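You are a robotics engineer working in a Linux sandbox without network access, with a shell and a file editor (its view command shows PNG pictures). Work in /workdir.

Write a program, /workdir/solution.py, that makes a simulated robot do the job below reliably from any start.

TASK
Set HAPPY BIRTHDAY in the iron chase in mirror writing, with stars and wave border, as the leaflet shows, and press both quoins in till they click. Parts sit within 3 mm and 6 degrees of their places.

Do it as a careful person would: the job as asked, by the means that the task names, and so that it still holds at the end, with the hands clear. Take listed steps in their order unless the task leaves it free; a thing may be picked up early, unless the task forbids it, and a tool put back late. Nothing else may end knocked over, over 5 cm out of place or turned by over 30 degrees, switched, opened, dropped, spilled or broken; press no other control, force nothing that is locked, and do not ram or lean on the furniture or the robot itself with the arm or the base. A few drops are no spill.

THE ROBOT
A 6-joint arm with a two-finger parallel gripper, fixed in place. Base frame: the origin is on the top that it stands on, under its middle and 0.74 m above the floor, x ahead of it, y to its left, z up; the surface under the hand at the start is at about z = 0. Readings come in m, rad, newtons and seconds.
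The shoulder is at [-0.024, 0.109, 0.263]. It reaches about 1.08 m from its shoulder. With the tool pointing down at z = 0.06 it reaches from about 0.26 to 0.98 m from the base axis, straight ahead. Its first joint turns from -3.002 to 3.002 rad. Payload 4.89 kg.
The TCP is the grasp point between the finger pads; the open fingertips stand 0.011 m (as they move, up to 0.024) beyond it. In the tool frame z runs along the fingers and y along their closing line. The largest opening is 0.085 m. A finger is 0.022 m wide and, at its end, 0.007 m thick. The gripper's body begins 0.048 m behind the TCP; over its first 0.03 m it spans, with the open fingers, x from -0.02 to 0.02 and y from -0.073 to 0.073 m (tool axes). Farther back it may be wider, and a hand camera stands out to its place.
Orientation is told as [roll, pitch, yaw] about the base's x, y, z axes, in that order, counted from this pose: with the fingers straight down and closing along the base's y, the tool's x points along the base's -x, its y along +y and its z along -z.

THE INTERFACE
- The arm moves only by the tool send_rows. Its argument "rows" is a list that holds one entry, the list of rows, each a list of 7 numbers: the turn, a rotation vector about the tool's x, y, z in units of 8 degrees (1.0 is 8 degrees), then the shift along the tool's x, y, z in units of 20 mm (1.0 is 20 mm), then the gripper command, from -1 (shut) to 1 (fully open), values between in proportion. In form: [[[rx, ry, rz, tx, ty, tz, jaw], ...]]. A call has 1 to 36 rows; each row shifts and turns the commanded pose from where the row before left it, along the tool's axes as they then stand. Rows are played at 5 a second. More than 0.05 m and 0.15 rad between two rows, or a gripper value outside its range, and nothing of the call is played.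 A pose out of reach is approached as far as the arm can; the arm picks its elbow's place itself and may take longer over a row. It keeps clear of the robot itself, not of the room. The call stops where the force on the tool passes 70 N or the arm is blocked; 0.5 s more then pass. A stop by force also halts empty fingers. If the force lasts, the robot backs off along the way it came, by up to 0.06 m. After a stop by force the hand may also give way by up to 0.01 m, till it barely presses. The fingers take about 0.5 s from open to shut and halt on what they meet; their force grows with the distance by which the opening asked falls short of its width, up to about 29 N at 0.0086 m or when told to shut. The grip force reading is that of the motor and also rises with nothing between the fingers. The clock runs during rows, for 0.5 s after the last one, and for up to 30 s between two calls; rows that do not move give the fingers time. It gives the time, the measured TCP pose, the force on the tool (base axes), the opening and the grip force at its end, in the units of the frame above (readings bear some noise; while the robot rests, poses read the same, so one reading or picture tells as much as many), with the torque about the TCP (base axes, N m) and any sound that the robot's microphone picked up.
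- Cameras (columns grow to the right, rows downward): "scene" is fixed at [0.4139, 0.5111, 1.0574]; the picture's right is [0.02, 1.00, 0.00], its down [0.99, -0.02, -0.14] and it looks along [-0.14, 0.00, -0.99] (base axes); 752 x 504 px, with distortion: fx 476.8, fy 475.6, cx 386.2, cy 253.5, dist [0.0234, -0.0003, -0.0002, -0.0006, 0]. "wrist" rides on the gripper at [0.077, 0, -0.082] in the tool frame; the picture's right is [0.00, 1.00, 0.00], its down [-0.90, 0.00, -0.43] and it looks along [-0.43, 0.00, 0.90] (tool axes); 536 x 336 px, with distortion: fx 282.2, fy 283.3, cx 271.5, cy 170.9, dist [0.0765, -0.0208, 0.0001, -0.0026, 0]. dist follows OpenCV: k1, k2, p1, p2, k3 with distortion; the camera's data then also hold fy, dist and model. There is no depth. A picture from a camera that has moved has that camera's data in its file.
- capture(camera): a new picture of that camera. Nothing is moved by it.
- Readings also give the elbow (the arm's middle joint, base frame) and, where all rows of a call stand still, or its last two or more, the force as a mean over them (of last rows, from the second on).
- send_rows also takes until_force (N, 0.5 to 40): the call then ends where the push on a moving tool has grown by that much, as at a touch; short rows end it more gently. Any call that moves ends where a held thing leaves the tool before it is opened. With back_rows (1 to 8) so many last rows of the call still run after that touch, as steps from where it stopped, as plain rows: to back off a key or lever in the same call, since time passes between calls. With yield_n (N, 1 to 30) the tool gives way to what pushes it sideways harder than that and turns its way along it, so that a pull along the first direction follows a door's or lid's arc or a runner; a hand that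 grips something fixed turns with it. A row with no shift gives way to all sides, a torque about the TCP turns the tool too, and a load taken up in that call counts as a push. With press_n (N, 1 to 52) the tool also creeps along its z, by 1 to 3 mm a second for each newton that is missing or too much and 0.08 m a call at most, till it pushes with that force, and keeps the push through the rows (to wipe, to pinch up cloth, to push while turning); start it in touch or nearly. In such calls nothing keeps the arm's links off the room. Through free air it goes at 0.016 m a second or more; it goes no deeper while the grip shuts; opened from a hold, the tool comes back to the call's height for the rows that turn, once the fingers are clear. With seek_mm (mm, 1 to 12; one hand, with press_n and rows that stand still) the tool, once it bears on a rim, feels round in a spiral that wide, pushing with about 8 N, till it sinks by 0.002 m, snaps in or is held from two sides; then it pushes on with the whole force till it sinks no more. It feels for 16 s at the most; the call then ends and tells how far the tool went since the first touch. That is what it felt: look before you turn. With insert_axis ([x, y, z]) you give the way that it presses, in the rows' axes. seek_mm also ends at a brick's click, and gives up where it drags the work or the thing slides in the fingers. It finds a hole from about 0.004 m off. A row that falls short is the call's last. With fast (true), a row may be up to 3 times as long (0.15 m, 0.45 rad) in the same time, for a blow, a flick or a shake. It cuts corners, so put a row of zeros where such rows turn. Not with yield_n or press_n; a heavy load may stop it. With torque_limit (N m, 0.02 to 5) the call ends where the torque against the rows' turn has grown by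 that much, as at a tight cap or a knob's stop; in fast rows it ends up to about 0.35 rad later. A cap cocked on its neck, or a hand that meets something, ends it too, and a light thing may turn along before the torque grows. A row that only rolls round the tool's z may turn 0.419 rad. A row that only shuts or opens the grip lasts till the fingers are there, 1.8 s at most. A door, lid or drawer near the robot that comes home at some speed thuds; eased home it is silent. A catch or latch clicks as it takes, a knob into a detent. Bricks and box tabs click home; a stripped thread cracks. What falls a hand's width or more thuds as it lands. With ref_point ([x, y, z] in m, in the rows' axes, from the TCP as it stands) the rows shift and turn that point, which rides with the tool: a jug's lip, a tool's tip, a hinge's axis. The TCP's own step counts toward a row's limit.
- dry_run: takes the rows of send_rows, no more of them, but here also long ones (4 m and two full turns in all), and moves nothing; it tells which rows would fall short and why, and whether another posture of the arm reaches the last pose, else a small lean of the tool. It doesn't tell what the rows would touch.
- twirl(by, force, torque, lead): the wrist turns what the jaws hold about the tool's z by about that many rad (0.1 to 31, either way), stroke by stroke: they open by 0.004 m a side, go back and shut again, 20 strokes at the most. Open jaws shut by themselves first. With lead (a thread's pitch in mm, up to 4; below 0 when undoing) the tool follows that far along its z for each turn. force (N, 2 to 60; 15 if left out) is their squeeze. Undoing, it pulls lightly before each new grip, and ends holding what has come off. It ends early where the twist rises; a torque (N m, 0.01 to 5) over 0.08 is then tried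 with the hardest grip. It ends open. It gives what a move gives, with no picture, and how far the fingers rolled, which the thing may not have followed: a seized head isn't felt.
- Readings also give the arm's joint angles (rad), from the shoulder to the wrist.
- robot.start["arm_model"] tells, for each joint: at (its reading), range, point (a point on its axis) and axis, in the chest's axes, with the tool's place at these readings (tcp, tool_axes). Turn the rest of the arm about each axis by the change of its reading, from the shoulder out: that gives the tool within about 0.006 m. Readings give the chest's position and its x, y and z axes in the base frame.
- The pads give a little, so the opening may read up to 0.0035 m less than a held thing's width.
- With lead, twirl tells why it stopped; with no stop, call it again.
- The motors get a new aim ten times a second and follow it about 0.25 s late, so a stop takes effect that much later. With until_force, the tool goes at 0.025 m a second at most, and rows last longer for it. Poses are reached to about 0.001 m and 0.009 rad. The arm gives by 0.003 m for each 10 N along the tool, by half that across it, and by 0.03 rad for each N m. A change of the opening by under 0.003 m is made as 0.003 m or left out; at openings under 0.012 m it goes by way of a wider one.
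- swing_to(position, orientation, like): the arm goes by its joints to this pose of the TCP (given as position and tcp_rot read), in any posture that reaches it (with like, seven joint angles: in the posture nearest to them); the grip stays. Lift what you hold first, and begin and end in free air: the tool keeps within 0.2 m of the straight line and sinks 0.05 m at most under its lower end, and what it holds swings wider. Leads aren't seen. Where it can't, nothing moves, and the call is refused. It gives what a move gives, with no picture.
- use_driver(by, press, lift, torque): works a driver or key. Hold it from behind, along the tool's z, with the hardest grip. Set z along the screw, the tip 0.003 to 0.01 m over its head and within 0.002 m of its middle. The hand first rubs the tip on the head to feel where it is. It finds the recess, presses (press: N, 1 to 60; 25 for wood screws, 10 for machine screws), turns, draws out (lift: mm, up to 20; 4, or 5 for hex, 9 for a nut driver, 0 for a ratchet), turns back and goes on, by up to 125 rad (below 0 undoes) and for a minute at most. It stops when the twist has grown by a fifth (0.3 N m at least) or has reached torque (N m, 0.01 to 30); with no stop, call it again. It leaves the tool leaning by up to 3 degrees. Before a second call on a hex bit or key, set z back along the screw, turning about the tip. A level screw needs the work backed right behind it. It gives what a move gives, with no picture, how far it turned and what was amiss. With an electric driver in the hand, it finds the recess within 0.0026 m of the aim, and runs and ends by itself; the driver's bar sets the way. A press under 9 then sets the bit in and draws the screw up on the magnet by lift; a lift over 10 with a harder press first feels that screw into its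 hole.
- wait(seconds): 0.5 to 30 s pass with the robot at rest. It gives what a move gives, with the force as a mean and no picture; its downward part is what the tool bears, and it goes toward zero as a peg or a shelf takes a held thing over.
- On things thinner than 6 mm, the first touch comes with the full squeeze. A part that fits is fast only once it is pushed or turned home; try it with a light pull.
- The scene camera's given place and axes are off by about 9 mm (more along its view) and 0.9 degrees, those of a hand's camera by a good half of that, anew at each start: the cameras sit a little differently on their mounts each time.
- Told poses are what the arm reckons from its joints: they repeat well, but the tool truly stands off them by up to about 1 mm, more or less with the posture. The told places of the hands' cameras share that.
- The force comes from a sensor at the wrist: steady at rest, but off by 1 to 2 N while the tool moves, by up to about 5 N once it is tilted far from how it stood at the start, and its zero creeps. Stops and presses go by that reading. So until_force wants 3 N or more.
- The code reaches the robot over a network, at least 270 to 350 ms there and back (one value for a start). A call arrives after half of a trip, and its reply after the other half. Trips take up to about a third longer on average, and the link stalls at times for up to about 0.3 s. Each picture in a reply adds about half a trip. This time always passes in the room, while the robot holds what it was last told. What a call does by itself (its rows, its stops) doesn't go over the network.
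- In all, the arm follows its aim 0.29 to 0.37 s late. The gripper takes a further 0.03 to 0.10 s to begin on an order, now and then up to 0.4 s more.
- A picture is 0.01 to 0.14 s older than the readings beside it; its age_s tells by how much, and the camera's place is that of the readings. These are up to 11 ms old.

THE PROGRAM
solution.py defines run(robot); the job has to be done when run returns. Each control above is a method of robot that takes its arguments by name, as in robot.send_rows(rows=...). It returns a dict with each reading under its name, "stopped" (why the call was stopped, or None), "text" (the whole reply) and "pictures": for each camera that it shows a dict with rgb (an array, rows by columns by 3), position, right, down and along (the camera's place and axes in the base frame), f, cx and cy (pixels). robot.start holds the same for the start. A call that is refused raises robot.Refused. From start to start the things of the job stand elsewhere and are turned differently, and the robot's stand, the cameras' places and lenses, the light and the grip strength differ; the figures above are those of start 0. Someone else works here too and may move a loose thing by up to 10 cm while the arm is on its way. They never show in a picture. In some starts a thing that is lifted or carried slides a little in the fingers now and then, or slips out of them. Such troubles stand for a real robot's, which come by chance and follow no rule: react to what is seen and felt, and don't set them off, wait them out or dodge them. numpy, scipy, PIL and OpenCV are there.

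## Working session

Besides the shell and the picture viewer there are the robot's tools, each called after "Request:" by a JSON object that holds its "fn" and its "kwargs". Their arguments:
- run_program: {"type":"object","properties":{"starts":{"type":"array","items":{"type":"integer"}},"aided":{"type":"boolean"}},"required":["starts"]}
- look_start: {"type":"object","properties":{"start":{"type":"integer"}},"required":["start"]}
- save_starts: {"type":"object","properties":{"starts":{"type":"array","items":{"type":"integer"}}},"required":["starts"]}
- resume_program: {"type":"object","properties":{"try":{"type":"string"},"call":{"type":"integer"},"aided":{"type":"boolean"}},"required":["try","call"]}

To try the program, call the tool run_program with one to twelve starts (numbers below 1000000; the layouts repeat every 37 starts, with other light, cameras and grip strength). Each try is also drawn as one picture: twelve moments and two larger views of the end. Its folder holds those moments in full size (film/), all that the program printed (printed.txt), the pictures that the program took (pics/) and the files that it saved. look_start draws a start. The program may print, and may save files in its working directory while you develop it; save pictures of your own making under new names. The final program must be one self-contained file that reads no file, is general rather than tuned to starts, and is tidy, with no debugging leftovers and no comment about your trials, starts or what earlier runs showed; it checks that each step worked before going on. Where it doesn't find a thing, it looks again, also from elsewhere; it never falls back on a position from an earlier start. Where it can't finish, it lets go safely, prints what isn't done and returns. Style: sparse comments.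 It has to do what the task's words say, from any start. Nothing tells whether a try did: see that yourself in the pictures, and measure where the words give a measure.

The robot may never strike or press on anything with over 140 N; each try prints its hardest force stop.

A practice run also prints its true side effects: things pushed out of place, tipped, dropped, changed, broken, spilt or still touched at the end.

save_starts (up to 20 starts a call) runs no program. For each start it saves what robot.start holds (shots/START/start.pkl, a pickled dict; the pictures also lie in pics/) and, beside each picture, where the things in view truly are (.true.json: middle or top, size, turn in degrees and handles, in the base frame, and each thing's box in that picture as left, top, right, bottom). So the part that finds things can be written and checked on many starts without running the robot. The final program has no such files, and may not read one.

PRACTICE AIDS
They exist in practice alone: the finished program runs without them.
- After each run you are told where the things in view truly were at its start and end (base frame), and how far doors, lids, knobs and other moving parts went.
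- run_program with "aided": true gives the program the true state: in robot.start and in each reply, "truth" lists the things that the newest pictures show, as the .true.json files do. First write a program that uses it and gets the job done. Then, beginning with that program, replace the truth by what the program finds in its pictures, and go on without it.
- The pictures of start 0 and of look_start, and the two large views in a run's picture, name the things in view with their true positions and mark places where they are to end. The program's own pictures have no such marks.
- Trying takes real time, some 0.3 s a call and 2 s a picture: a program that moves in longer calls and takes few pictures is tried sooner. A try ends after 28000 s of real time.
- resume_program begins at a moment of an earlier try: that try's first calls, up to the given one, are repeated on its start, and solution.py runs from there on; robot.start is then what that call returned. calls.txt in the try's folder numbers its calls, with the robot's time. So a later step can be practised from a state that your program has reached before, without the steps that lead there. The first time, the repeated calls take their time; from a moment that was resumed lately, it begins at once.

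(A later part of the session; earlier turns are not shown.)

Request:
{"fn": "run_program", "kwargs": {"starts": [1,2,4,5,6,8,9,15,22,25,31,36], "aided": true}}

```text
start 1: the program ran to its end; ended at 69 s after 44 calls; force stops 0; side effects: none; picture: runs/007_start1/film.png
truly, at the start (base frame, m): iron chase middle [0.237, 0.555, 0.019], turned 45.0 degrees; star block middle [0.007, 0.431, 0.021], turned -136.0 degrees; letter h block middle [-0.029, 0.532, 0.021], turned -126.0 degrees; letter a block middle [0.429, 0.677, 0.021], turned 39.0 degrees; letter p block middle [0.045, 0.385, 0.021], turned 50.0 degrees; letter p block middle [0.056, 0.486, 0.021], turned 122.0 degrees; letter y block middle [0.427, 0.745, 0.021], turned 20.0 degrees; star block middle [0.468, 0.846, 0.021], turned 122.0 degrees; letter b block middle [0.226, 0.771, 0.021], turned 70.0 degrees; letter i block middle [0.219, 0.361, 0.016], turned -150.0 degrees; letter r block middle [0.402, 0.87, 0.021], turned -74.0 degrees; letter t block middle [0.251, 0.398, 0.017], turned 64.0 degrees; letter h block middle [0.389, 0.636, 0.021], turned 45.0 degrees; letter d block middle [0.395, 0.48, 0.012], turned -97.0 degrees; letter a block middle [0.509, 0.775, 0.021], turned 149.0 degrees; letter y block middle [-0.101, 0.467, 0.021], turned 174.0 degrees
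truly, at the end (base frame, m): iron chase middle [0.237, 0.555, 0.019], turned 45.0 degrees; star block middle [0.007, 0.431, 0.021], turned -136.0 degrees; letter h block middle [-0.029, 0.532, 0.021], turned -126.0 degrees; letter a block middle [0.429, 0.677, 0.021], turned 39.0 degrees; letter p block middle [0.045, 0.385, 0.021], turned 50.0 degrees; letter p block middle [0.056, 0.486, 0.021], turned 122.0 degrees; letter y block middle [0.427, 0.745, 0.021], turned 20.0 degrees; star block middle [0.468, 0.846, 0.021], turned 122.0 degrees; letter b block middle [0.226, 0.771, 0.021], turned 70.0 degrees; letter i block middle [0.219, 0.361, 0.016], turned -150.0 degrees; letter r block middle [0.402, 0.87, 0.021], turned -74.0 degrees; letter t block middle [0.251, 0.398, 0.017], turned 64.0 degrees; letter h block middle [0.389, 0.636, 0.021], turned 45.0 degrees; letter d block middle [0.395, 0.48, 0.012], turned -97.0 degrees; letter a block middle [0.509, 0.775, 0.021], turned 149.0 degrees; letter y block middle [-0.101, 0.467, 0.021], turned 174.0 degrees
ik [ 0.001 -0.001  0.001 -0.    -0.    -0.001]

start 2: the program ran to its end; ended at 58 s after 31 calls; force stops 0; side effects: none; picture: runs/007_start2/film.png
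truly, at the start (base frame, m): iron chase middle [0.151, -0.51, 0.019], turned 68.0 degrees; star block middle [0.237, -0.126, 0.017], turned 175.0 degrees; letter h block middle [0.334, -0.363, 0.021], turned 148.0 degrees; letter a block middle [0.186, -0.691, 0.021], turned 5.0 degrees; letter p block middle [0.277, -0.179, 0.021], turned -147.0 degrees; letter p block middle [0.24, -0.345, 0.021], turned -93.0 degrees; letter y block middle [0.287, -0.878, 0.021], turned 162.0 degrees; star block middle [0.368, -0.834, 0.021], turned 62.0 degrees; letter b block middle [0.318, -0.656, 0.021], turned 102.0 degrees; letter i block middle [0.251, -0.244, 0.021], turned -132.0 degrees; letter r block middle [0.218, -0.861, 0.021], turned 128.0 degrees; letter t block middle [0.125, -0.349, 0.021], turned -90.0 degrees; letter h block middle [0.144, -0.666, 0.021], turned 35.0 degrees; letter d block middle [0.087, -0.291, 0.009], turned -62.0 degrees; letter a block middle [0.175, -0.789, 0.021], turned -87.0 degrees; letter y block middle [0.336, -0.152, 0.021], turned -159.0 degrees
truly, at the end (base frame, m): iron chase middle [0.151, -0.51, 0.019], turned 68.0 degrees; star block middle [0.237, -0.126, 0.017], turned 175.0 degrees; letter h block middle [0.334, -0.363, 0.021], turned 148.0 degrees; letter a block middle [0.186, -0.691, 0.021], turned 5.0 degrees; letter p block middle [0.277, -0.179, 0.021], turned -147.0 degrees; letter p block middle [0.24, -0.345, 0.021], turned -93.0 degrees; letter y block middle [0.287, -0.878, 0.021], turned 162.0 degrees; star block middle [0.368, -0.834, 0.021], turned 62.0 degrees; letter b block middle [0.318, -0.656, 0.021], turned 102.0 degrees; letter i block middle [0.251, -0.244, 0.021], turned -132.0 degrees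; letter r block middle [0.218, -0.861, 0.021], turned 128.0 degrees; letter t block middle [0.125, -0.349, 0.021], turned -90.0 degrees; letter h block middle [0.144, -0.666, 0.021], turned 35.0 degrees; letter d block middle [0.087, -0.291, 0.009], turned -62.0 degrees; letter a block middle [0.175, -0.789, 0.021], turned -87.0 degrees; letter y block middle [0.336, -0.152, 0.021], turned -159.0 degrees
ik [ 0.001 -0.     0.001  0.    -0.    -0.001]
trouble stopped in row 5: the arm was blocked (upper arm on something outside); the commanded pose is now the measured one survey
trouble stopped in row 3: the arm was blocked; the commanded pose is now the measured one survey
trouble stopped in row 3: the arm was blocked (upper arm on something outside); the commanded pose is now the measured one survey
trouble stopped in row 4: the arm was blocked; the commanded pose is now the measured one survey
trouble the arm fell short obl letter d block
trouble the arm fell short top star block
no view obl star block
trouble stopped in row 5: the arm was blocked (upper arm on something outside); the commanded pose is now the measured one top letter h block
trouble stopped in row 8: the arm was blocked (upper arm on something outside); the commanded pose is now the measured one top letter a block
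no view obl letter p block
trouble stopped in row 4: the arm was blocked (upper arm on something outside); the commanded pose is now the measured one q

start 4: the program ran to its end; ended at 65 s after 42 calls; force stops 0; side effects: none; picture: runs/007_start4/film.png
truly, at the start (base frame, m): iron chase middle [0.237, 0.562, 0.019], turned -132.0 degrees; star block middle [-0.085, 0.533, 0.021], turned 57.0 degrees; letter h block middle [-0.041, 0.554, 0.021], turned 57.0 degrees; letter a block middle [0.401, 0.599, 0.009], turned 98.0 degrees; letter p block middle [0.285, 0.362, 0.012], turned -137.0 degrees; letter p block middle [0.063, 0.575, 0.021], turned -142.0 degrees; letter y block middle [0.436, 0.853, 0.021], turned 57.0 degrees; star block middle [0.27, 0.865, 0.021], turned 83.0 degrees; letter b block middle [0.183, 0.844, 0.008], turned 165.0 degrees; letter i block middle [-0.028, 0.366, 0.021], turned -128.0 degrees; letter r block middle [0.287, 0.923, 0.021], turned -154.0 degrees; letter t block middle [0.244, 0.339, 0.012], turned 174.0 degrees; letter h block middle [0.354, 0.672, 0.021], turned 45.0 degrees; letter d block middle [0.11, 0.382, 0.021], turned 124.0 degrees; letter a block middle [0.456, 0.798, 0.021], turned 66.0 degrees; letter y block middle [-0.134, 0.444, 0.021], turned 17.0 degrees
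truly, at the end (base frame, m): iron chase middle [0.237, 0.562, 0.019], turned -132.0 degrees; star block middle [-0.085, 0.533, 0.021], turned 57.0 degrees; letter h block middle [0.01, 0.594, 0.021], turned 41.0 degrees; letter a block middle [0.401, 0.599, 0.009], turned 98.0 degrees; letter p block middle [0.285, 0.362, 0.012], turned -137.0 degrees; letter p block middle [0.063, 0.575, 0.021], turned -142.0 degrees; letter y block middle [0.436, 0.853, 0.021], turned 57.0 degrees; star block middle [0.27, 0.865, 0.021], turned 83.0 degrees; letter b block middle [0.183, 0.844, 0.008], turned 165.0 degrees; letter i block middle [-0.028, 0.366, 0.021], turned -128.0 degrees; letter r block middle [0.287, 0.923, 0.021], turned -154.0 degrees; letter t block middle [0.244, 0.339, 0.012], turned 174.0 degrees; letter h block middle [0.354, 0.672, 0.021], turned 45.0 degrees; letter d block middle [0.11, 0.382, 0.021], turned 124.0 degrees; letter a block middle [0.456, 0.798, 0.021], turned 66.0 degrees; letter y block middle [-0.134, 0.444, 0.021], turned 17.0 degrees
ik [-0.    -0.001  0.002  0.001 -0.    -0.   ]
no view top letter b block

start 5: the program ran to its end; ended at 65 s after 42 calls; force stops 0; side effects: none; picture: runs/007_start5/film.png
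truly, at the start (base frame, m): iron chase middle [0.467, -0.287, 0.015], turned -41.0 degrees; star block middle [0.452, 0.123, 0.021], turned -9.0 degrees; letter h block middle [0.692, -0.228, 0.021], turned -149.0 degrees; letter a block middle [0.787, -0.465, 0.021], turned -165.0 degrees; letter p block middle [0.34, 0.051, 0.021], turned -88.0 degrees; letter p block middle [0.677, -0.17, 0.021], turned -136.0 degrees; letter y block middle [0.921, -0.383, 0.021], turned -141.0 degrees; star block middle [0.85, -0.36, 0.021], turned -71.0 degrees; letter b block middle [0.6, -0.017, 0.021], turned 115.0 degrees; letter i block middle [0.342, -0.049, 0.021], turned -12.0 degrees; letter r block middle [0.934, -0.277, 0.012], turned 63.0 degrees; letter t block middle [0.42, -0.023, 0.021], turned -83.0 degrees; letter h block middle [0.606, -0.419, 0.009], turned 179.0 degrees; letter d block middle [0.255, -0.168, 0.012], turned 81.0 degrees; letter a block middle [0.75, -0.44, 0.021], turned -42.0 degrees; letter y block middle [0.529, 0.098, 0.021], turned 79.0 degrees
truly, at the end (base frame, m): iron chase middle [0.467, -0.287, 0.015], turned -41.0 degrees; star block middle [0.452, 0.123, 0.021], turned -9.0 degrees; letter h block middle [0.692, -0.228, 0.021], turned -149.0 degrees; letter a block middle [0.787, -0.465, 0.021], turned -165.0 degrees; letter p block middle [0.34, 0.051, 0.021], turned -88.0 degrees; letter p block middle [0.677, -0.17, 0.021], turned -136.0 degrees; letter y block middle [0.921, -0.383, 0.021], turned -141.0 degrees; star block middle [0.85, -0.36, 0.021], turned -71.0 degrees; letter b block middle [0.6, -0.017, 0.021], turned 115.0 degrees; letter i block middle [0.342, -0.049, 0.021], turned -12.0 degrees; letter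 r block middle [0.934, -0.277, 0.012], turned 63.0 degrees; letter t block middle [0.42, -0.023, 0.021], turned -83.0 degrees; letter h block middle [0.606, -0.419, 0.009], turned 179.0 degrees; letter d block middle [0.255, -0.168, 0.012], turned 81.0 degrees; letter a block middle [0.75, -0.44, 0.021], turned -42.0 degrees; letter y block middle [0.529, 0.098, 0.021], turned 79.0 degrees
ik [-0.001  0.    -0.    -0.001 -0.    -0.001]
no view obl letter p block

start 6: the program ran to its end; ended at 66 s after 35 calls; force stops 0; side effects: pressed on bench shelves with the arm or base; picture: runs/007_start6/film.png
truly, at the start (base frame, m): iron chase middle [0.21, -0.535, 0.017], turned 177.0 degrees; star block middle [0.44, -0.256, 0.021], turned -170.0 degrees; letter h block middle [0.367, -0.428, 0.021], turned -144.0 degrees; letter a block middle [0.225, -0.782, 0.021], turned -96.0 degrees; letter p block middle [0.274, -0.194, 0.021], turned 99.0 degrees; letter p block middle [0.285, -0.41, 0.021], turned 148.0 degrees; letter y block middle [0.366, -0.942, 0.017], turned 11.0 degrees; star block middle [0.31, -0.856, 0.021], turned -128.0 degrees; letter b block middle [0.378, -0.713, 0.021], turned 69.0 degrees; letter i block middle [0.255, -0.241, 0.021], turned -112.0 degrees; letter r block middle [0.273, -0.911, 0.021], turned -85.0 degrees; letter t block middle [0.156, -0.386, 0.012], turned -178.0 degrees; letter h block middle [0.234, -0.716, 0.021], turned -40.0 degrees; letter d block middle [0.154, -0.291, 0.017], turned 123.0 degrees; letter a block middle [0.203, -0.819, 0.021], turned -92.0 degrees; letter y block middle [0.414, -0.201, 0.021], turned -58.0 degrees
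truly, at the end (base frame, m): iron chase middle [0.21, -0.535, 0.017], turned 177.0 degrees; letter h block middle [0.367, -0.428, 0.021], turned -144.0 degrees; letter a block middle [0.225, -0.782, 0.021], turned -96.0 degrees; letter p block middle [0.274, -0.194, 0.021], turned 99.0 degrees; letter p block middle [0.285, -0.41, 0.021], turned 148.0 degrees; letter y block middle [0.366, -0.942, 0.017], turned 11.0 degrees; star block middle [0.31, -0.856, 0.021], turned -128.0 degrees; letter b block middle [0.378, -0.713, 0.021], turned 69.0 degrees; letter i block middle [0.255, -0.241, 0.021], turned -112.0 degrees; letter r block middle [0.273, -0.911, 0.021], turned -85.0 degrees; letter t block middle [0.156, -0.386, 0.012], turned -178.0 degrees; letter h block middle [0.234, -0.716, 0.021], turned -40.0 degrees; letter d block middle [0.154, -0.291, 0.017], turned 123.0 degrees; letter a block middle [0.203, -0.819, 0.021], turned -92.0 degrees; letter y block middle [0.414, -0.201, 0.021], turned -58.0 degrees; wave border middle [0.471, -0.379, 0.009], turned -89.0 degrees
ik [ 0.001  0.     0.     0.001 -0.    -0.   ]
trouble stopped in row 4: the arm was blocked (upper arm on something outside); the commanded pose is now the measured one survey
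trouble stopped in row 2: the arm was blocked (upper arm on something outside); the commanded pose is now the measured one survey
trouble stopped in row 2: the arm was blocked (upper arm on something outside); the commanded pose is now the measured one survey
trouble stopped in row 2: the arm was blocked (upper arm on something outside); the commanded pose is now the measured one survey
trouble the arm fell short top letter y block
no view obl letter y block
trouble stopped in row 8: the arm was blocked (upper arm on something outside); the commanded pose is now the measured one top star block
trouble stopped in row 5: the arm was blocked (upper arm on something outside); the commanded pose is now the measured one q

start 8: the program ran to its end; ended at 60 s after 31 calls; force stops 0; side effects: pressed on bench shelves with the arm or base; picture: runs/007_start8/film.png
truly, at the start (base frame, m): iron chase middle [0.275, -0.56, 0.019], turned -90.0 degrees; star block middle [0.45, -0.325, 0.021], turned -160.0 degrees; letter h block middle [0.45, -0.475, 0.021], turned 175.0 degrees; letter a block middle [0.238, -0.843, 0.021], turned -75.0 degrees; letter p block middle [0.276, -0.235, 0.021], turned 20.0 degrees; letter p block middle [0.468, -0.556, 0.01], turned -3.0 degrees; letter y block middle [0.289, -0.924, 0.021], turned 94.0 degrees; star block middle [0.353, -0.781, 0.021], turned 26.0 degrees; letter b block middle [0.406, -0.771, 0.021], turned 39.0 degrees; letter i block middle [0.146, -0.317, 0.006], turned 0.0 degrees; letter r block middle [0.342, -0.906, 0.021], turned 83.0 degrees; letter t block middle [0.053, -0.549, 0.012], turned 47.0 degrees; letter h block middle [0.239, -0.781, 0.021], turned -36.0 degrees;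 letter d block middle [0.301, -0.305, 0.021], turned 7.0 degrees; letter a block middle [0.103, -0.715, 0.012], turned 150.0 degrees; letter y block middle [0.401, -0.208, 0.021], turned 62.0 degrees
truly, at the end (base frame, m): iron chase middle [0.275, -0.56, 0.019], turned -90.0 degrees; star block middle [0.45, -0.325, 0.021], turned -160.0 degrees; letter h block middle [0.45, -0.475, 0.021], turned 175.0 degrees; letter a block middle [0.238, -0.843, 0.021], turned -75.0 degrees; letter p block middle [0.276, -0.235, 0.021], turned 20.0 degrees; letter p block middle [0.468, -0.556, 0.01], turned -3.0 degrees; letter y block middle [0.289, -0.924, 0.021], turned 94.0 degrees; star block middle [0.353, -0.781, 0.021], turned 26.0 degrees; letter b block middle [0.406, -0.771, 0.021], turned 39.0 degrees; letter i block middle [0.146, -0.317, 0.006], turned 0.0 degrees; letter r block middle [0.342, -0.906, 0.021], turned 83.0 degrees; letter t block middle [0.053, -0.549, 0.012], turned 47.0 degrees; letter h block middle [0.239, -0.781, 0.021], turned -36.0 degrees; letter d block middle [0.301, -0.305, 0.021], turned 7.0 degrees; letter a block middle [0.103, -0.715, 0.012], turned 150.0 degrees; letter y block middle [0.401, -0.208, 0.021], turned 62.0 degrees
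ik [0.001 0.001 0.    0.001 0.001 0.001]
trouble stopped in row 4: the arm was blocked (upper arm on something outside); the commanded pose is now the measured one survey
trouble stopped in row 2: the arm was blocked (upper arm on something outside); the commanded pose is now the measured one survey
trouble stopped in row 2: the arm was blocked (upper arm on something outside); the commanded pose is now the measured one survey
trouble stopped in row 2: the arm was blocked (upper arm on something outside); the commanded pose is now the measured one survey
trouble stopped in row 3: the arm was blocked (upper arm on something outside); the commanded pose is now the measured one top letter p block
trouble stopped in row 3: the arm was blocked; the commanded pose is now the measured one obl letter p block
no view top letter i block
trouble the arm fell short obl letter i block
trouble the arm fell short top star block
trouble the arm fell short obl star block
trouble stopped in row 8: the arm was blocked (upper arm on something outside); the commanded pose is now the measured one top letter h block
trouble stopped in row 5: the arm was blocked (upper arm on something outside); the commanded pose is now the measured one q

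start 9: the program ran to its end; ended at 62 s after 42 calls; force stops 0; side effects: none; picture: runs/007_start9/film.png
truly, at the start (base frame, m): iron chase middle [0.166, 0.555, 0.019], turned 45.0 degrees; star block middle [-0.154, 0.518, 0.011], turned 147.0 degrees; letter h block middle [-0.063, 0.476, 0.021], turned -96.0 degrees; letter a block middle [0.366, 0.658, 0.021], turned -165.0 degrees; letter p block middle [0.243, 0.41, 0.012], turned -152.0 degrees; letter p block middle [0.061, 0.471, 0.021], turned 99.0 degrees; letter y block middle [0.261, 0.904, 0.021], turned 6.0 degrees; star block middle [0.388, 0.882, 0.011], turned -162.0 degrees; letter b block middle [0.253, 0.734, 0.021], turned 129.0 degrees; letter i block middle [0.283, 0.45, 0.012], turned 104.0 degrees; letter r block middle [0.368, 0.775, 0.021], turned -135.0 degrees; letter t block middle [0.015, 0.371, 0.021], turned -163.0 degrees; letter h block middle [0.312, 0.624, 0.021], turned -21.0 degrees; letter d block middle [0.067, 0.278, 0.016], turned 61.0 degrees; letter a block middle [0.361, 0.577, 0.017], turned -105.0 degrees; wave border middle [0.049, 0.67, 0.021], turned -126.0 degrees
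truly, at the end (base frame, m): iron chase middle [0.166, 0.555, 0.019], turned 45.0 degrees; star block middle [-0.154, 0.518, 0.011], turned 147.0 degrees; letter h block middle [-0.057, 0.425, 0.021], turned -104.0 degrees; letter a block middle [0.366, 0.658, 0.021], turned -165.0 degrees; letter p block middle [0.243, 0.41, 0.012], turned -152.0 degrees; letter p block middle [0.061, 0.471, 0.021], turned 99.0 degrees; letter y block middle [0.261, 0.904, 0.021], turned 6.0 degrees; star block middle [0.388, 0.882, 0.011], turned -162.0 degrees; letter b block middle [0.253, 0.734, 0.021], turned 129.0 degrees; letter i block middle [0.283, 0.45, 0.012], turned 104.0 degrees; letter r block middle [0.368, 0.775, 0.021], turned -135.0 degrees; letter t block middle [0.015, 0.371, 0.021], turned -163.0 degrees; letter h block middle [0.312, 0.624, 0.021], turned -21.0 degrees; letter d block middle [0.067, 0.278, 0.016], turned 61.0 degrees; letter a block middle [0.361, 0.577, 0.017], turned -105.0 degrees; letter y block middle [-0.138, 0.353, 0.021], turned 128.0 degrees
ik [ 0.001  0.001  0.    -0.001 -0.    -0.   ]
no view obl letter d block

start 15: the program ran to its end; ended at 62 s after 34 calls; force stops 0; side effects: none; picture: runs/007_start15/film.png
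truly, at the start (base frame, m): iron chase middle [0.528, -0.305, 0.019], turned -125.0 degrees; star block middle [0.42, -0.058, 0.021], turned -39.0 degrees; letter h block middle [0.51, -0.108, 0.021], turned 54.0 degrees; letter a block middle [0.696, -0.517, 0.021], turned 40.0 degrees; letter p block middle [0.276, -0.362, 0.012], turned -38.0 degrees; letter p block middle [0.449, -0.12, 0.021], turned 97.0 degrees; letter y block middle [0.853, -0.31, 0.01], turned 4.0 degrees; star block middle [0.837, -0.515, 0.011], turned 114.0 degrees; letter b block middle [0.732, -0.364, 0.021], turned 71.0 degrees; letter i block middle [0.205, -0.093, 0.021], turned -68.0 degrees; letter r block middle [0.764, -0.458, 0.021], turned 13.0 degrees; letter t block middle [0.328, -0.25, 0.017], turned -39.0 degrees; letter h block middle [0.602, -0.424, 0.021], turned -45.0 degrees; letter d block middle [0.345, -0.047, 0.021], turned -73.0 degrees; letter a block middle [0.759, -0.572, 0.017], turned -90.0 degrees; letter y block middle [0.448, 0.042, 0.021], turned -31.0 degrees
truly, at the end (base frame, m): iron chase middle [0.528, -0.305, 0.019], turned -125.0 degrees; star block middle [0.42, -0.058, 0.021], turned -39.0 degrees; letter h block middle [0.51, -0.108, 0.021], turned 54.0 degrees; letter a block middle [0.696, -0.517, 0.021], turned 40.0 degrees; letter p block middle [0.276, -0.362, 0.012], turned -38.0 degrees; letter p block middle [0.449, -0.12, 0.021], turned 97.0 degrees; letter y block middle [0.853, -0.31, 0.01], turned 4.0 degrees; star block middle [0.837, -0.515, 0.011], turned 114.0 degrees; letter b block middle [0.732, -0.364, 0.021], turned 71.0 degrees; letter i block middle [0.205, -0.093, 0.021], turned -68.0 degrees; letter r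 block middle [0.764, -0.458, 0.021], turned 13.0 degrees; letter t block middle [0.328, -0.25, 0.017], turned -39.0 degrees; letter h block middle [0.602, -0.424, 0.021], turned -45.0 degrees; letter d block middle [0.345, -0.047, 0.021], turned -73.0 degrees; letter a block middle [0.759, -0.572, 0.017], turned -90.0 degrees; letter y block middle [0.448, 0.042, 0.021], turned -31.0 degrees
ik [ 0.     0.     0.    -0.001 -0.    -0.001]
trouble stopped in row 4: the arm was blocked (upper arm on something outside); the commanded pose is now the measured one survey
trouble stopped in row 2: the arm was blocked (upper arm on something outside); the commanded pose is now the measured one survey
trouble stopped in row 3: the arm was blocked; the commanded pose is now the measured one survey
trouble stopped in row 2: the arm was blocked (upper arm on something outside); the commanded pose is now the measured one survey
trouble stopped in row 2: the arm was blocked (upper arm on something outside); the commanded pose is now the measured one survey
trouble stopped in row 4: the arm was blocked (upper arm on something outside); the commanded pose is now the measured one top letter y block
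trouble stopped in row 3: the arm was blocked (upper arm on something outside); the commanded pose is now the measured one obl letter y block
trouble stopped in row 8: the arm was blocked; the commanded pose is now the measured one top star block
trouble stopped in row 4: the arm was blocked (upper arm on something outside); the commanded pose is now the measured one q
trouble stopped in row 3: the arm was blocked; the commanded pose is now the measured one q

start 22: the program ran to its end; ended at 53 s after 27 calls; force stops 0; side effects: none; picture: runs/007_start22/film.png
truly, at the start (base frame, m): iron chase middle [0.275, -0.56, 0.019], turned -90.0 degrees; star block middle [0.406, -0.253, 0.021], turned -127.0 degrees; letter h block middle [0.345, -0.409, 0.021], turned -17.0 degrees; letter a block middle [0.243, -0.71, 0.021], turned 5.0 degrees; letter p block middle [0.331, -0.2, 0.021], turned 27.0 degrees; letter p block middle [0.405, -0.364, 0.021], turned 133.0 degrees; letter y block middle [0.298, -0.908, 0.021], turned -134.0 degrees; star block middle [0.462, -0.814, 0.019], turned 125.0 degrees; letter b block middle [0.423, -0.751, 0.021], turned 30.0 degrees; letter i block middle [0.09, -0.523, 0.012], turned 6.0 degrees; letter r block middle [0.414, -0.903, 0.021], turned 96.0 degrees; letter t block middle [0.282, -0.214, 0.021], turned -172.0 degrees; letter h block middle [0.202, -0.73, 0.021], turned -170.0 degrees; letter d block middle [0.178, -0.371, 0.021], turned 0.0 degrees; letter a block middle [0.154, -0.715, 0.017], turned -53.0 degrees; letter y block middle [0.464, -0.304, 0.018], turned -114.0 degrees
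truly, at the end (base frame, m): iron chase middle [0.275, -0.56, 0.019], turned -90.0 degrees; star block middle [0.406, -0.253, 0.021], turned -127.0 degrees; letter h block middle [0.345, -0.409, 0.021], turned -17.0 degrees; letter a block middle [0.243, -0.71, 0.021], turned 5.0 degrees; letter p block middle [0.331, -0.2, 0.021], turned 27.0 degrees; letter p block middle [0.405, -0.364, 0.021], turned 133.0 degrees; letter y block middle [0.298, -0.908, 0.021], turned -134.0 degrees; star block middle [0.462, -0.814, 0.019], turned 125.0 degrees; letter b block middle [0.423, -0.751, 0.021], turned 30.0 degrees; letter i block middle [0.09, -0.523, 0.012], turned 6.0 degrees; letter r block middle [0.414, -0.903, 0.021], turned 96.0 degrees; letter t block middle [0.282, -0.214, 0.021], turned -172.0 degrees; letter h block middle [0.202, -0.73, 0.021], turned -170.0 degrees; letter d block middle [0.178, -0.371, 0.021], turned 0.0 degrees; letter a block middle [0.154, -0.715, 0.017], turned -53.0 degrees; letter y block middle [0.464, -0.304, 0.018], turned -114.0 degrees
ik [ 0.001  0.    -0.    -0.    -0.     0.001]
trouble the arm fell short survey
trouble the arm fell short survey
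trouble the arm fell short survey
trouble the arm fell short survey
trouble the arm fell short survey
trouble the arm fell short survey
trouble the arm fell short survey
trouble the arm fell short survey
trouble the arm fell short survey
trouble the arm fell short survey
trouble the arm fell short top star block
trouble the arm fell short obl star block
trouble the arm fell short top letter y block
trouble the arm fell short obl letter y block
trouble the arm fell short top letter a block
trouble the arm fell short obl letter a block
trouble stopped in row 14: the arm was blocked; the commanded pose is now the measured one top star block
trouble stopped in row 7: the arm was blocked (upper arm on something outside); the commanded pose is now the measured one q

start 25: the program ran to its end; ended at 69 s after 42 calls; force stops 0; side effects: none; picture: runs/007_start25/film.png
truly, at the start (base frame, m): iron chase middle [0.201, 0.59, 0.019], turned 45.0 degrees; star block middle [-0.093, 0.469, 0.021], turned -119.0 degrees; letter h block middle [-0.006, 0.584, 0.021], turned 0.0 degrees; letter a block middle [0.43, 0.728, 0.021], turned -15.0 degrees; letter p block middle [0.023, 0.379, 0.021], turned -82.0 degrees; letter p block middle [0.083, 0.642, 0.021], turned 7.0 degrees; letter y block middle [0.309, 0.9, 0.021], turned -141.0 degrees; star block middle [0.466, 0.861, 0.018], turned -68.0 degrees; letter b block middle [0.29, 0.785, 0.021], turned -48.0 degrees; letter i block middle [0.248, 0.454, 0.006], turned 124.0 degrees; letter r block middle [0.399, 0.891, 0.021], turned -103.0 degrees; letter t block middle [0.175, 0.422, 0.021], turned -167.0 degrees; letter h block middle [0.353, 0.654, 0.021], turned 31.0 degrees;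 letter d block middle [-0.017, 0.409, 0.021], turned -104.0 degrees; letter a block middle [0.449, 0.786, 0.021], turned 12.0 degrees; letter y block middle [-0.113, 0.422, 0.021], turned 118.0 degrees
truly, at the end (base frame, m): iron chase middle [0.201, 0.59, 0.019], turned 45.0 degrees; star block middle [-0.093, 0.469, 0.021], turned -119.0 degrees; letter h block middle [-0.006, 0.584, 0.021], turned 0.0 degrees; letter a block middle [0.43, 0.728, 0.021], turned -15.0 degrees; letter p block middle [0.023, 0.379, 0.021], turned -82.0 degrees; letter p block middle [0.083, 0.642, 0.021], turned 7.0 degrees; letter y block middle [0.309, 0.9, 0.021], turned -141.0 degrees; star block middle [0.466, 0.861, 0.018], turned -68.0 degrees; letter b block middle [0.29, 0.785, 0.021], turned -48.0 degrees; letter i block middle [0.248, 0.454, 0.006], turned 124.0 degrees; letter r block middle [0.399, 0.891, 0.021], turned -103.0 degrees; letter t block middle [0.175, 0.422, 0.021], turned -167.0 degrees; letter h block middle [0.353, 0.654, 0.021], turned 31.0 degrees; letter d block middle [-0.017, 0.409, 0.021], turned -104.0 degrees; letter a block middle [0.449, 0.786, 0.021], turned 12.0 degrees; letter y block middle [-0.113, 0.422, 0.021], turned 118.0 degrees
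ik [ 0.001 -0.001  0.001  0.    -0.    -0.   ]
no view top letter i block

start 31: the program ran to its end; ended at 60 s after 42 calls; force stops 0; side effects: none; picture: runs/007_start31/film.png
truly, at the start (base frame, m): iron chase middle [0.233, 0.538, 0.017], turned 139.0 degrees; star block middle [-0.123, 0.406, 0.021], turned 63.0 degrees; letter h block middle [0.176, 0.704, 0.021], turned -62.0 degrees; letter a block middle [0.4, 0.701, 0.021], turned 106.0 degrees; letter p block middle [0.1, 0.393, 0.021], turned -121.0 degrees; letter p block middle [-0.091, 0.576, 0.01], turned -61.0 degrees; letter y block middle [0.315, 0.897, 0.021], turned -123.0 degrees; star block middle [0.302, 0.801, 0.021], turned -68.0 degrees; letter b block middle [0.245, 0.779, 0.021], turned -136.0 degrees; letter i block middle [0.025, 0.279, 0.021], turned -66.0 degrees; letter r block middle [0.413, 0.873, 0.021], turned 10.0 degrees; letter t block middle [-0.013, 0.434, 0.021], turned 51.0 degrees; letter h block middle [0.424, 0.754, 0.021], turned 54.0 degrees; letter d block middle [0.193, 0.335, 0.012], turned 80.0 degrees; letter a block middle [0.485, 0.822, 0.021], turned 87.0 degrees; letter y block middle [-0.099, 0.331, 0.01], turned 164.0 degrees
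truly, at the end (base frame, m): iron chase middle [0.233, 0.538, 0.017], turned 139.0 degrees; letter h block middle [0.176, 0.704, 0.021], turned -62.0 degrees; letter a block middle [0.4, 0.701, 0.021], turned 106.0 degrees; letter p block middle [0.1, 0.393, 0.021], turned -121.0 degrees; letter p block middle [-0.091, 0.576, 0.01], turned -61.0 degrees; letter y block middle [0.315, 0.897, 0.021], turned -123.0 degrees; star block middle [0.302, 0.801, 0.021], turned -68.0 degrees; letter b block middle [0.245, 0.779, 0.021], turned -136.0 degrees; letter i block middle [0.025, 0.279, 0.021], turned -66.0 degrees; letter r block middle [0.413, 0.873, 0.021], turned 10.0 degrees; letter t block middle [-0.013, 0.434, 0.021], turned 51.0 degrees; letter h block middle [0.424, 0.754, 0.021], turned 54.0 degrees; letter d block middle [0.193, 0.335, 0.012], turned 80.0 degrees; letter a block middle [0.485, 0.822, 0.021], turned 87.0 degrees; letter y block middle [-0.099, 0.331, 0.01], turned 164.0 degrees; wave border middle [0.062, 0.669, 0.021], turned -142.0 degrees
ik [ 0.     0.001 -0.001 -0.    -0.     0.   ]
no view obl letter y block

start 36: the program ran to its end; ended at 63 s after 42 calls; force stops 0; side effects: none; picture: runs/007_start36/film.png
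truly, at the start (base frame, m): iron chase middle [0.202, 0.59, 0.019], turned 45.0 degrees; star block middle [-0.086, 0.503, 0.021], turned -173.0 degrees; letter h block middle [0.013, 0.559, 0.021], turned 166.0 degrees; letter a block middle [0.425, 0.732, 0.021], turned 128.0 degrees; letter p block middle [0.164, 0.346, 0.012], turned 64.0 degrees; letter p block middle [0.087, 0.723, 0.021], turned 59.0 degrees; letter y block middle [0.3, 0.863, 0.021], turned 58.0 degrees; star block middle [0.402, 0.773, 0.021], turned -112.0 degrees; letter b block middle [0.205, 0.778, 0.021], turned 88.0 degrees; letter i block middle [0.236, 0.439, 0.006], turned -117.0 degrees; letter r block middle [0.424, 0.871, 0.021], turned -107.0 degrees; letter t block middle [0.009, 0.332, 0.021], turned -13.0 degrees; letter h block middle [0.366, 0.639, 0.021], turned 35.0 degrees; letter d block middle [0.019, 0.278, 0.021], turned 103.0 degrees; letter a block middle [0.502, 0.805, 0.021], turned -42.0 degrees; letter y block middle [-0.104, 0.387, 0.021], turned 128.0 degrees
truly, at the end (base frame, m): iron chase middle [0.202, 0.59, 0.019], turned 45.0 degrees; star block middle [-0.086, 0.503, 0.021], turned -173.0 degrees; letter h block middle [0.013, 0.559, 0.021], turned 166.0 degrees; letter a block middle [0.425, 0.732, 0.021], turned 128.0 degrees; letter p block middle [0.164, 0.346, 0.012], turned 64.0 degrees; letter p block middle [0.087, 0.723, 0.021], turned 59.0 degrees; letter y block middle [0.3, 0.863, 0.021], turned 58.0 degrees; star block middle [0.402, 0.773, 0.021], turned -112.0 degrees; letter b block middle [0.205, 0.778, 0.021], turned 88.0 degrees; letter i block middle [0.236, 0.439, 0.006], turned -117.0 degrees; letter r block middle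 [0.424, 0.871, 0.021], turned -107.0 degrees; letter t block middle [0.009, 0.332, 0.021], turned -13.0 degrees; letter h block middle [0.366, 0.639, 0.021], turned 35.0 degrees; letter d block middle [0.019, 0.278, 0.021], turned 103.0 degrees; letter a block middle [0.502, 0.805, 0.021], turned -42.0 degrees; letter y block middle [-0.104, 0.387, 0.021], turned 128.0 degrees
ik [-0.    -0.    -0.     0.001 -0.001 -0.   ]
no view top letter i block
```

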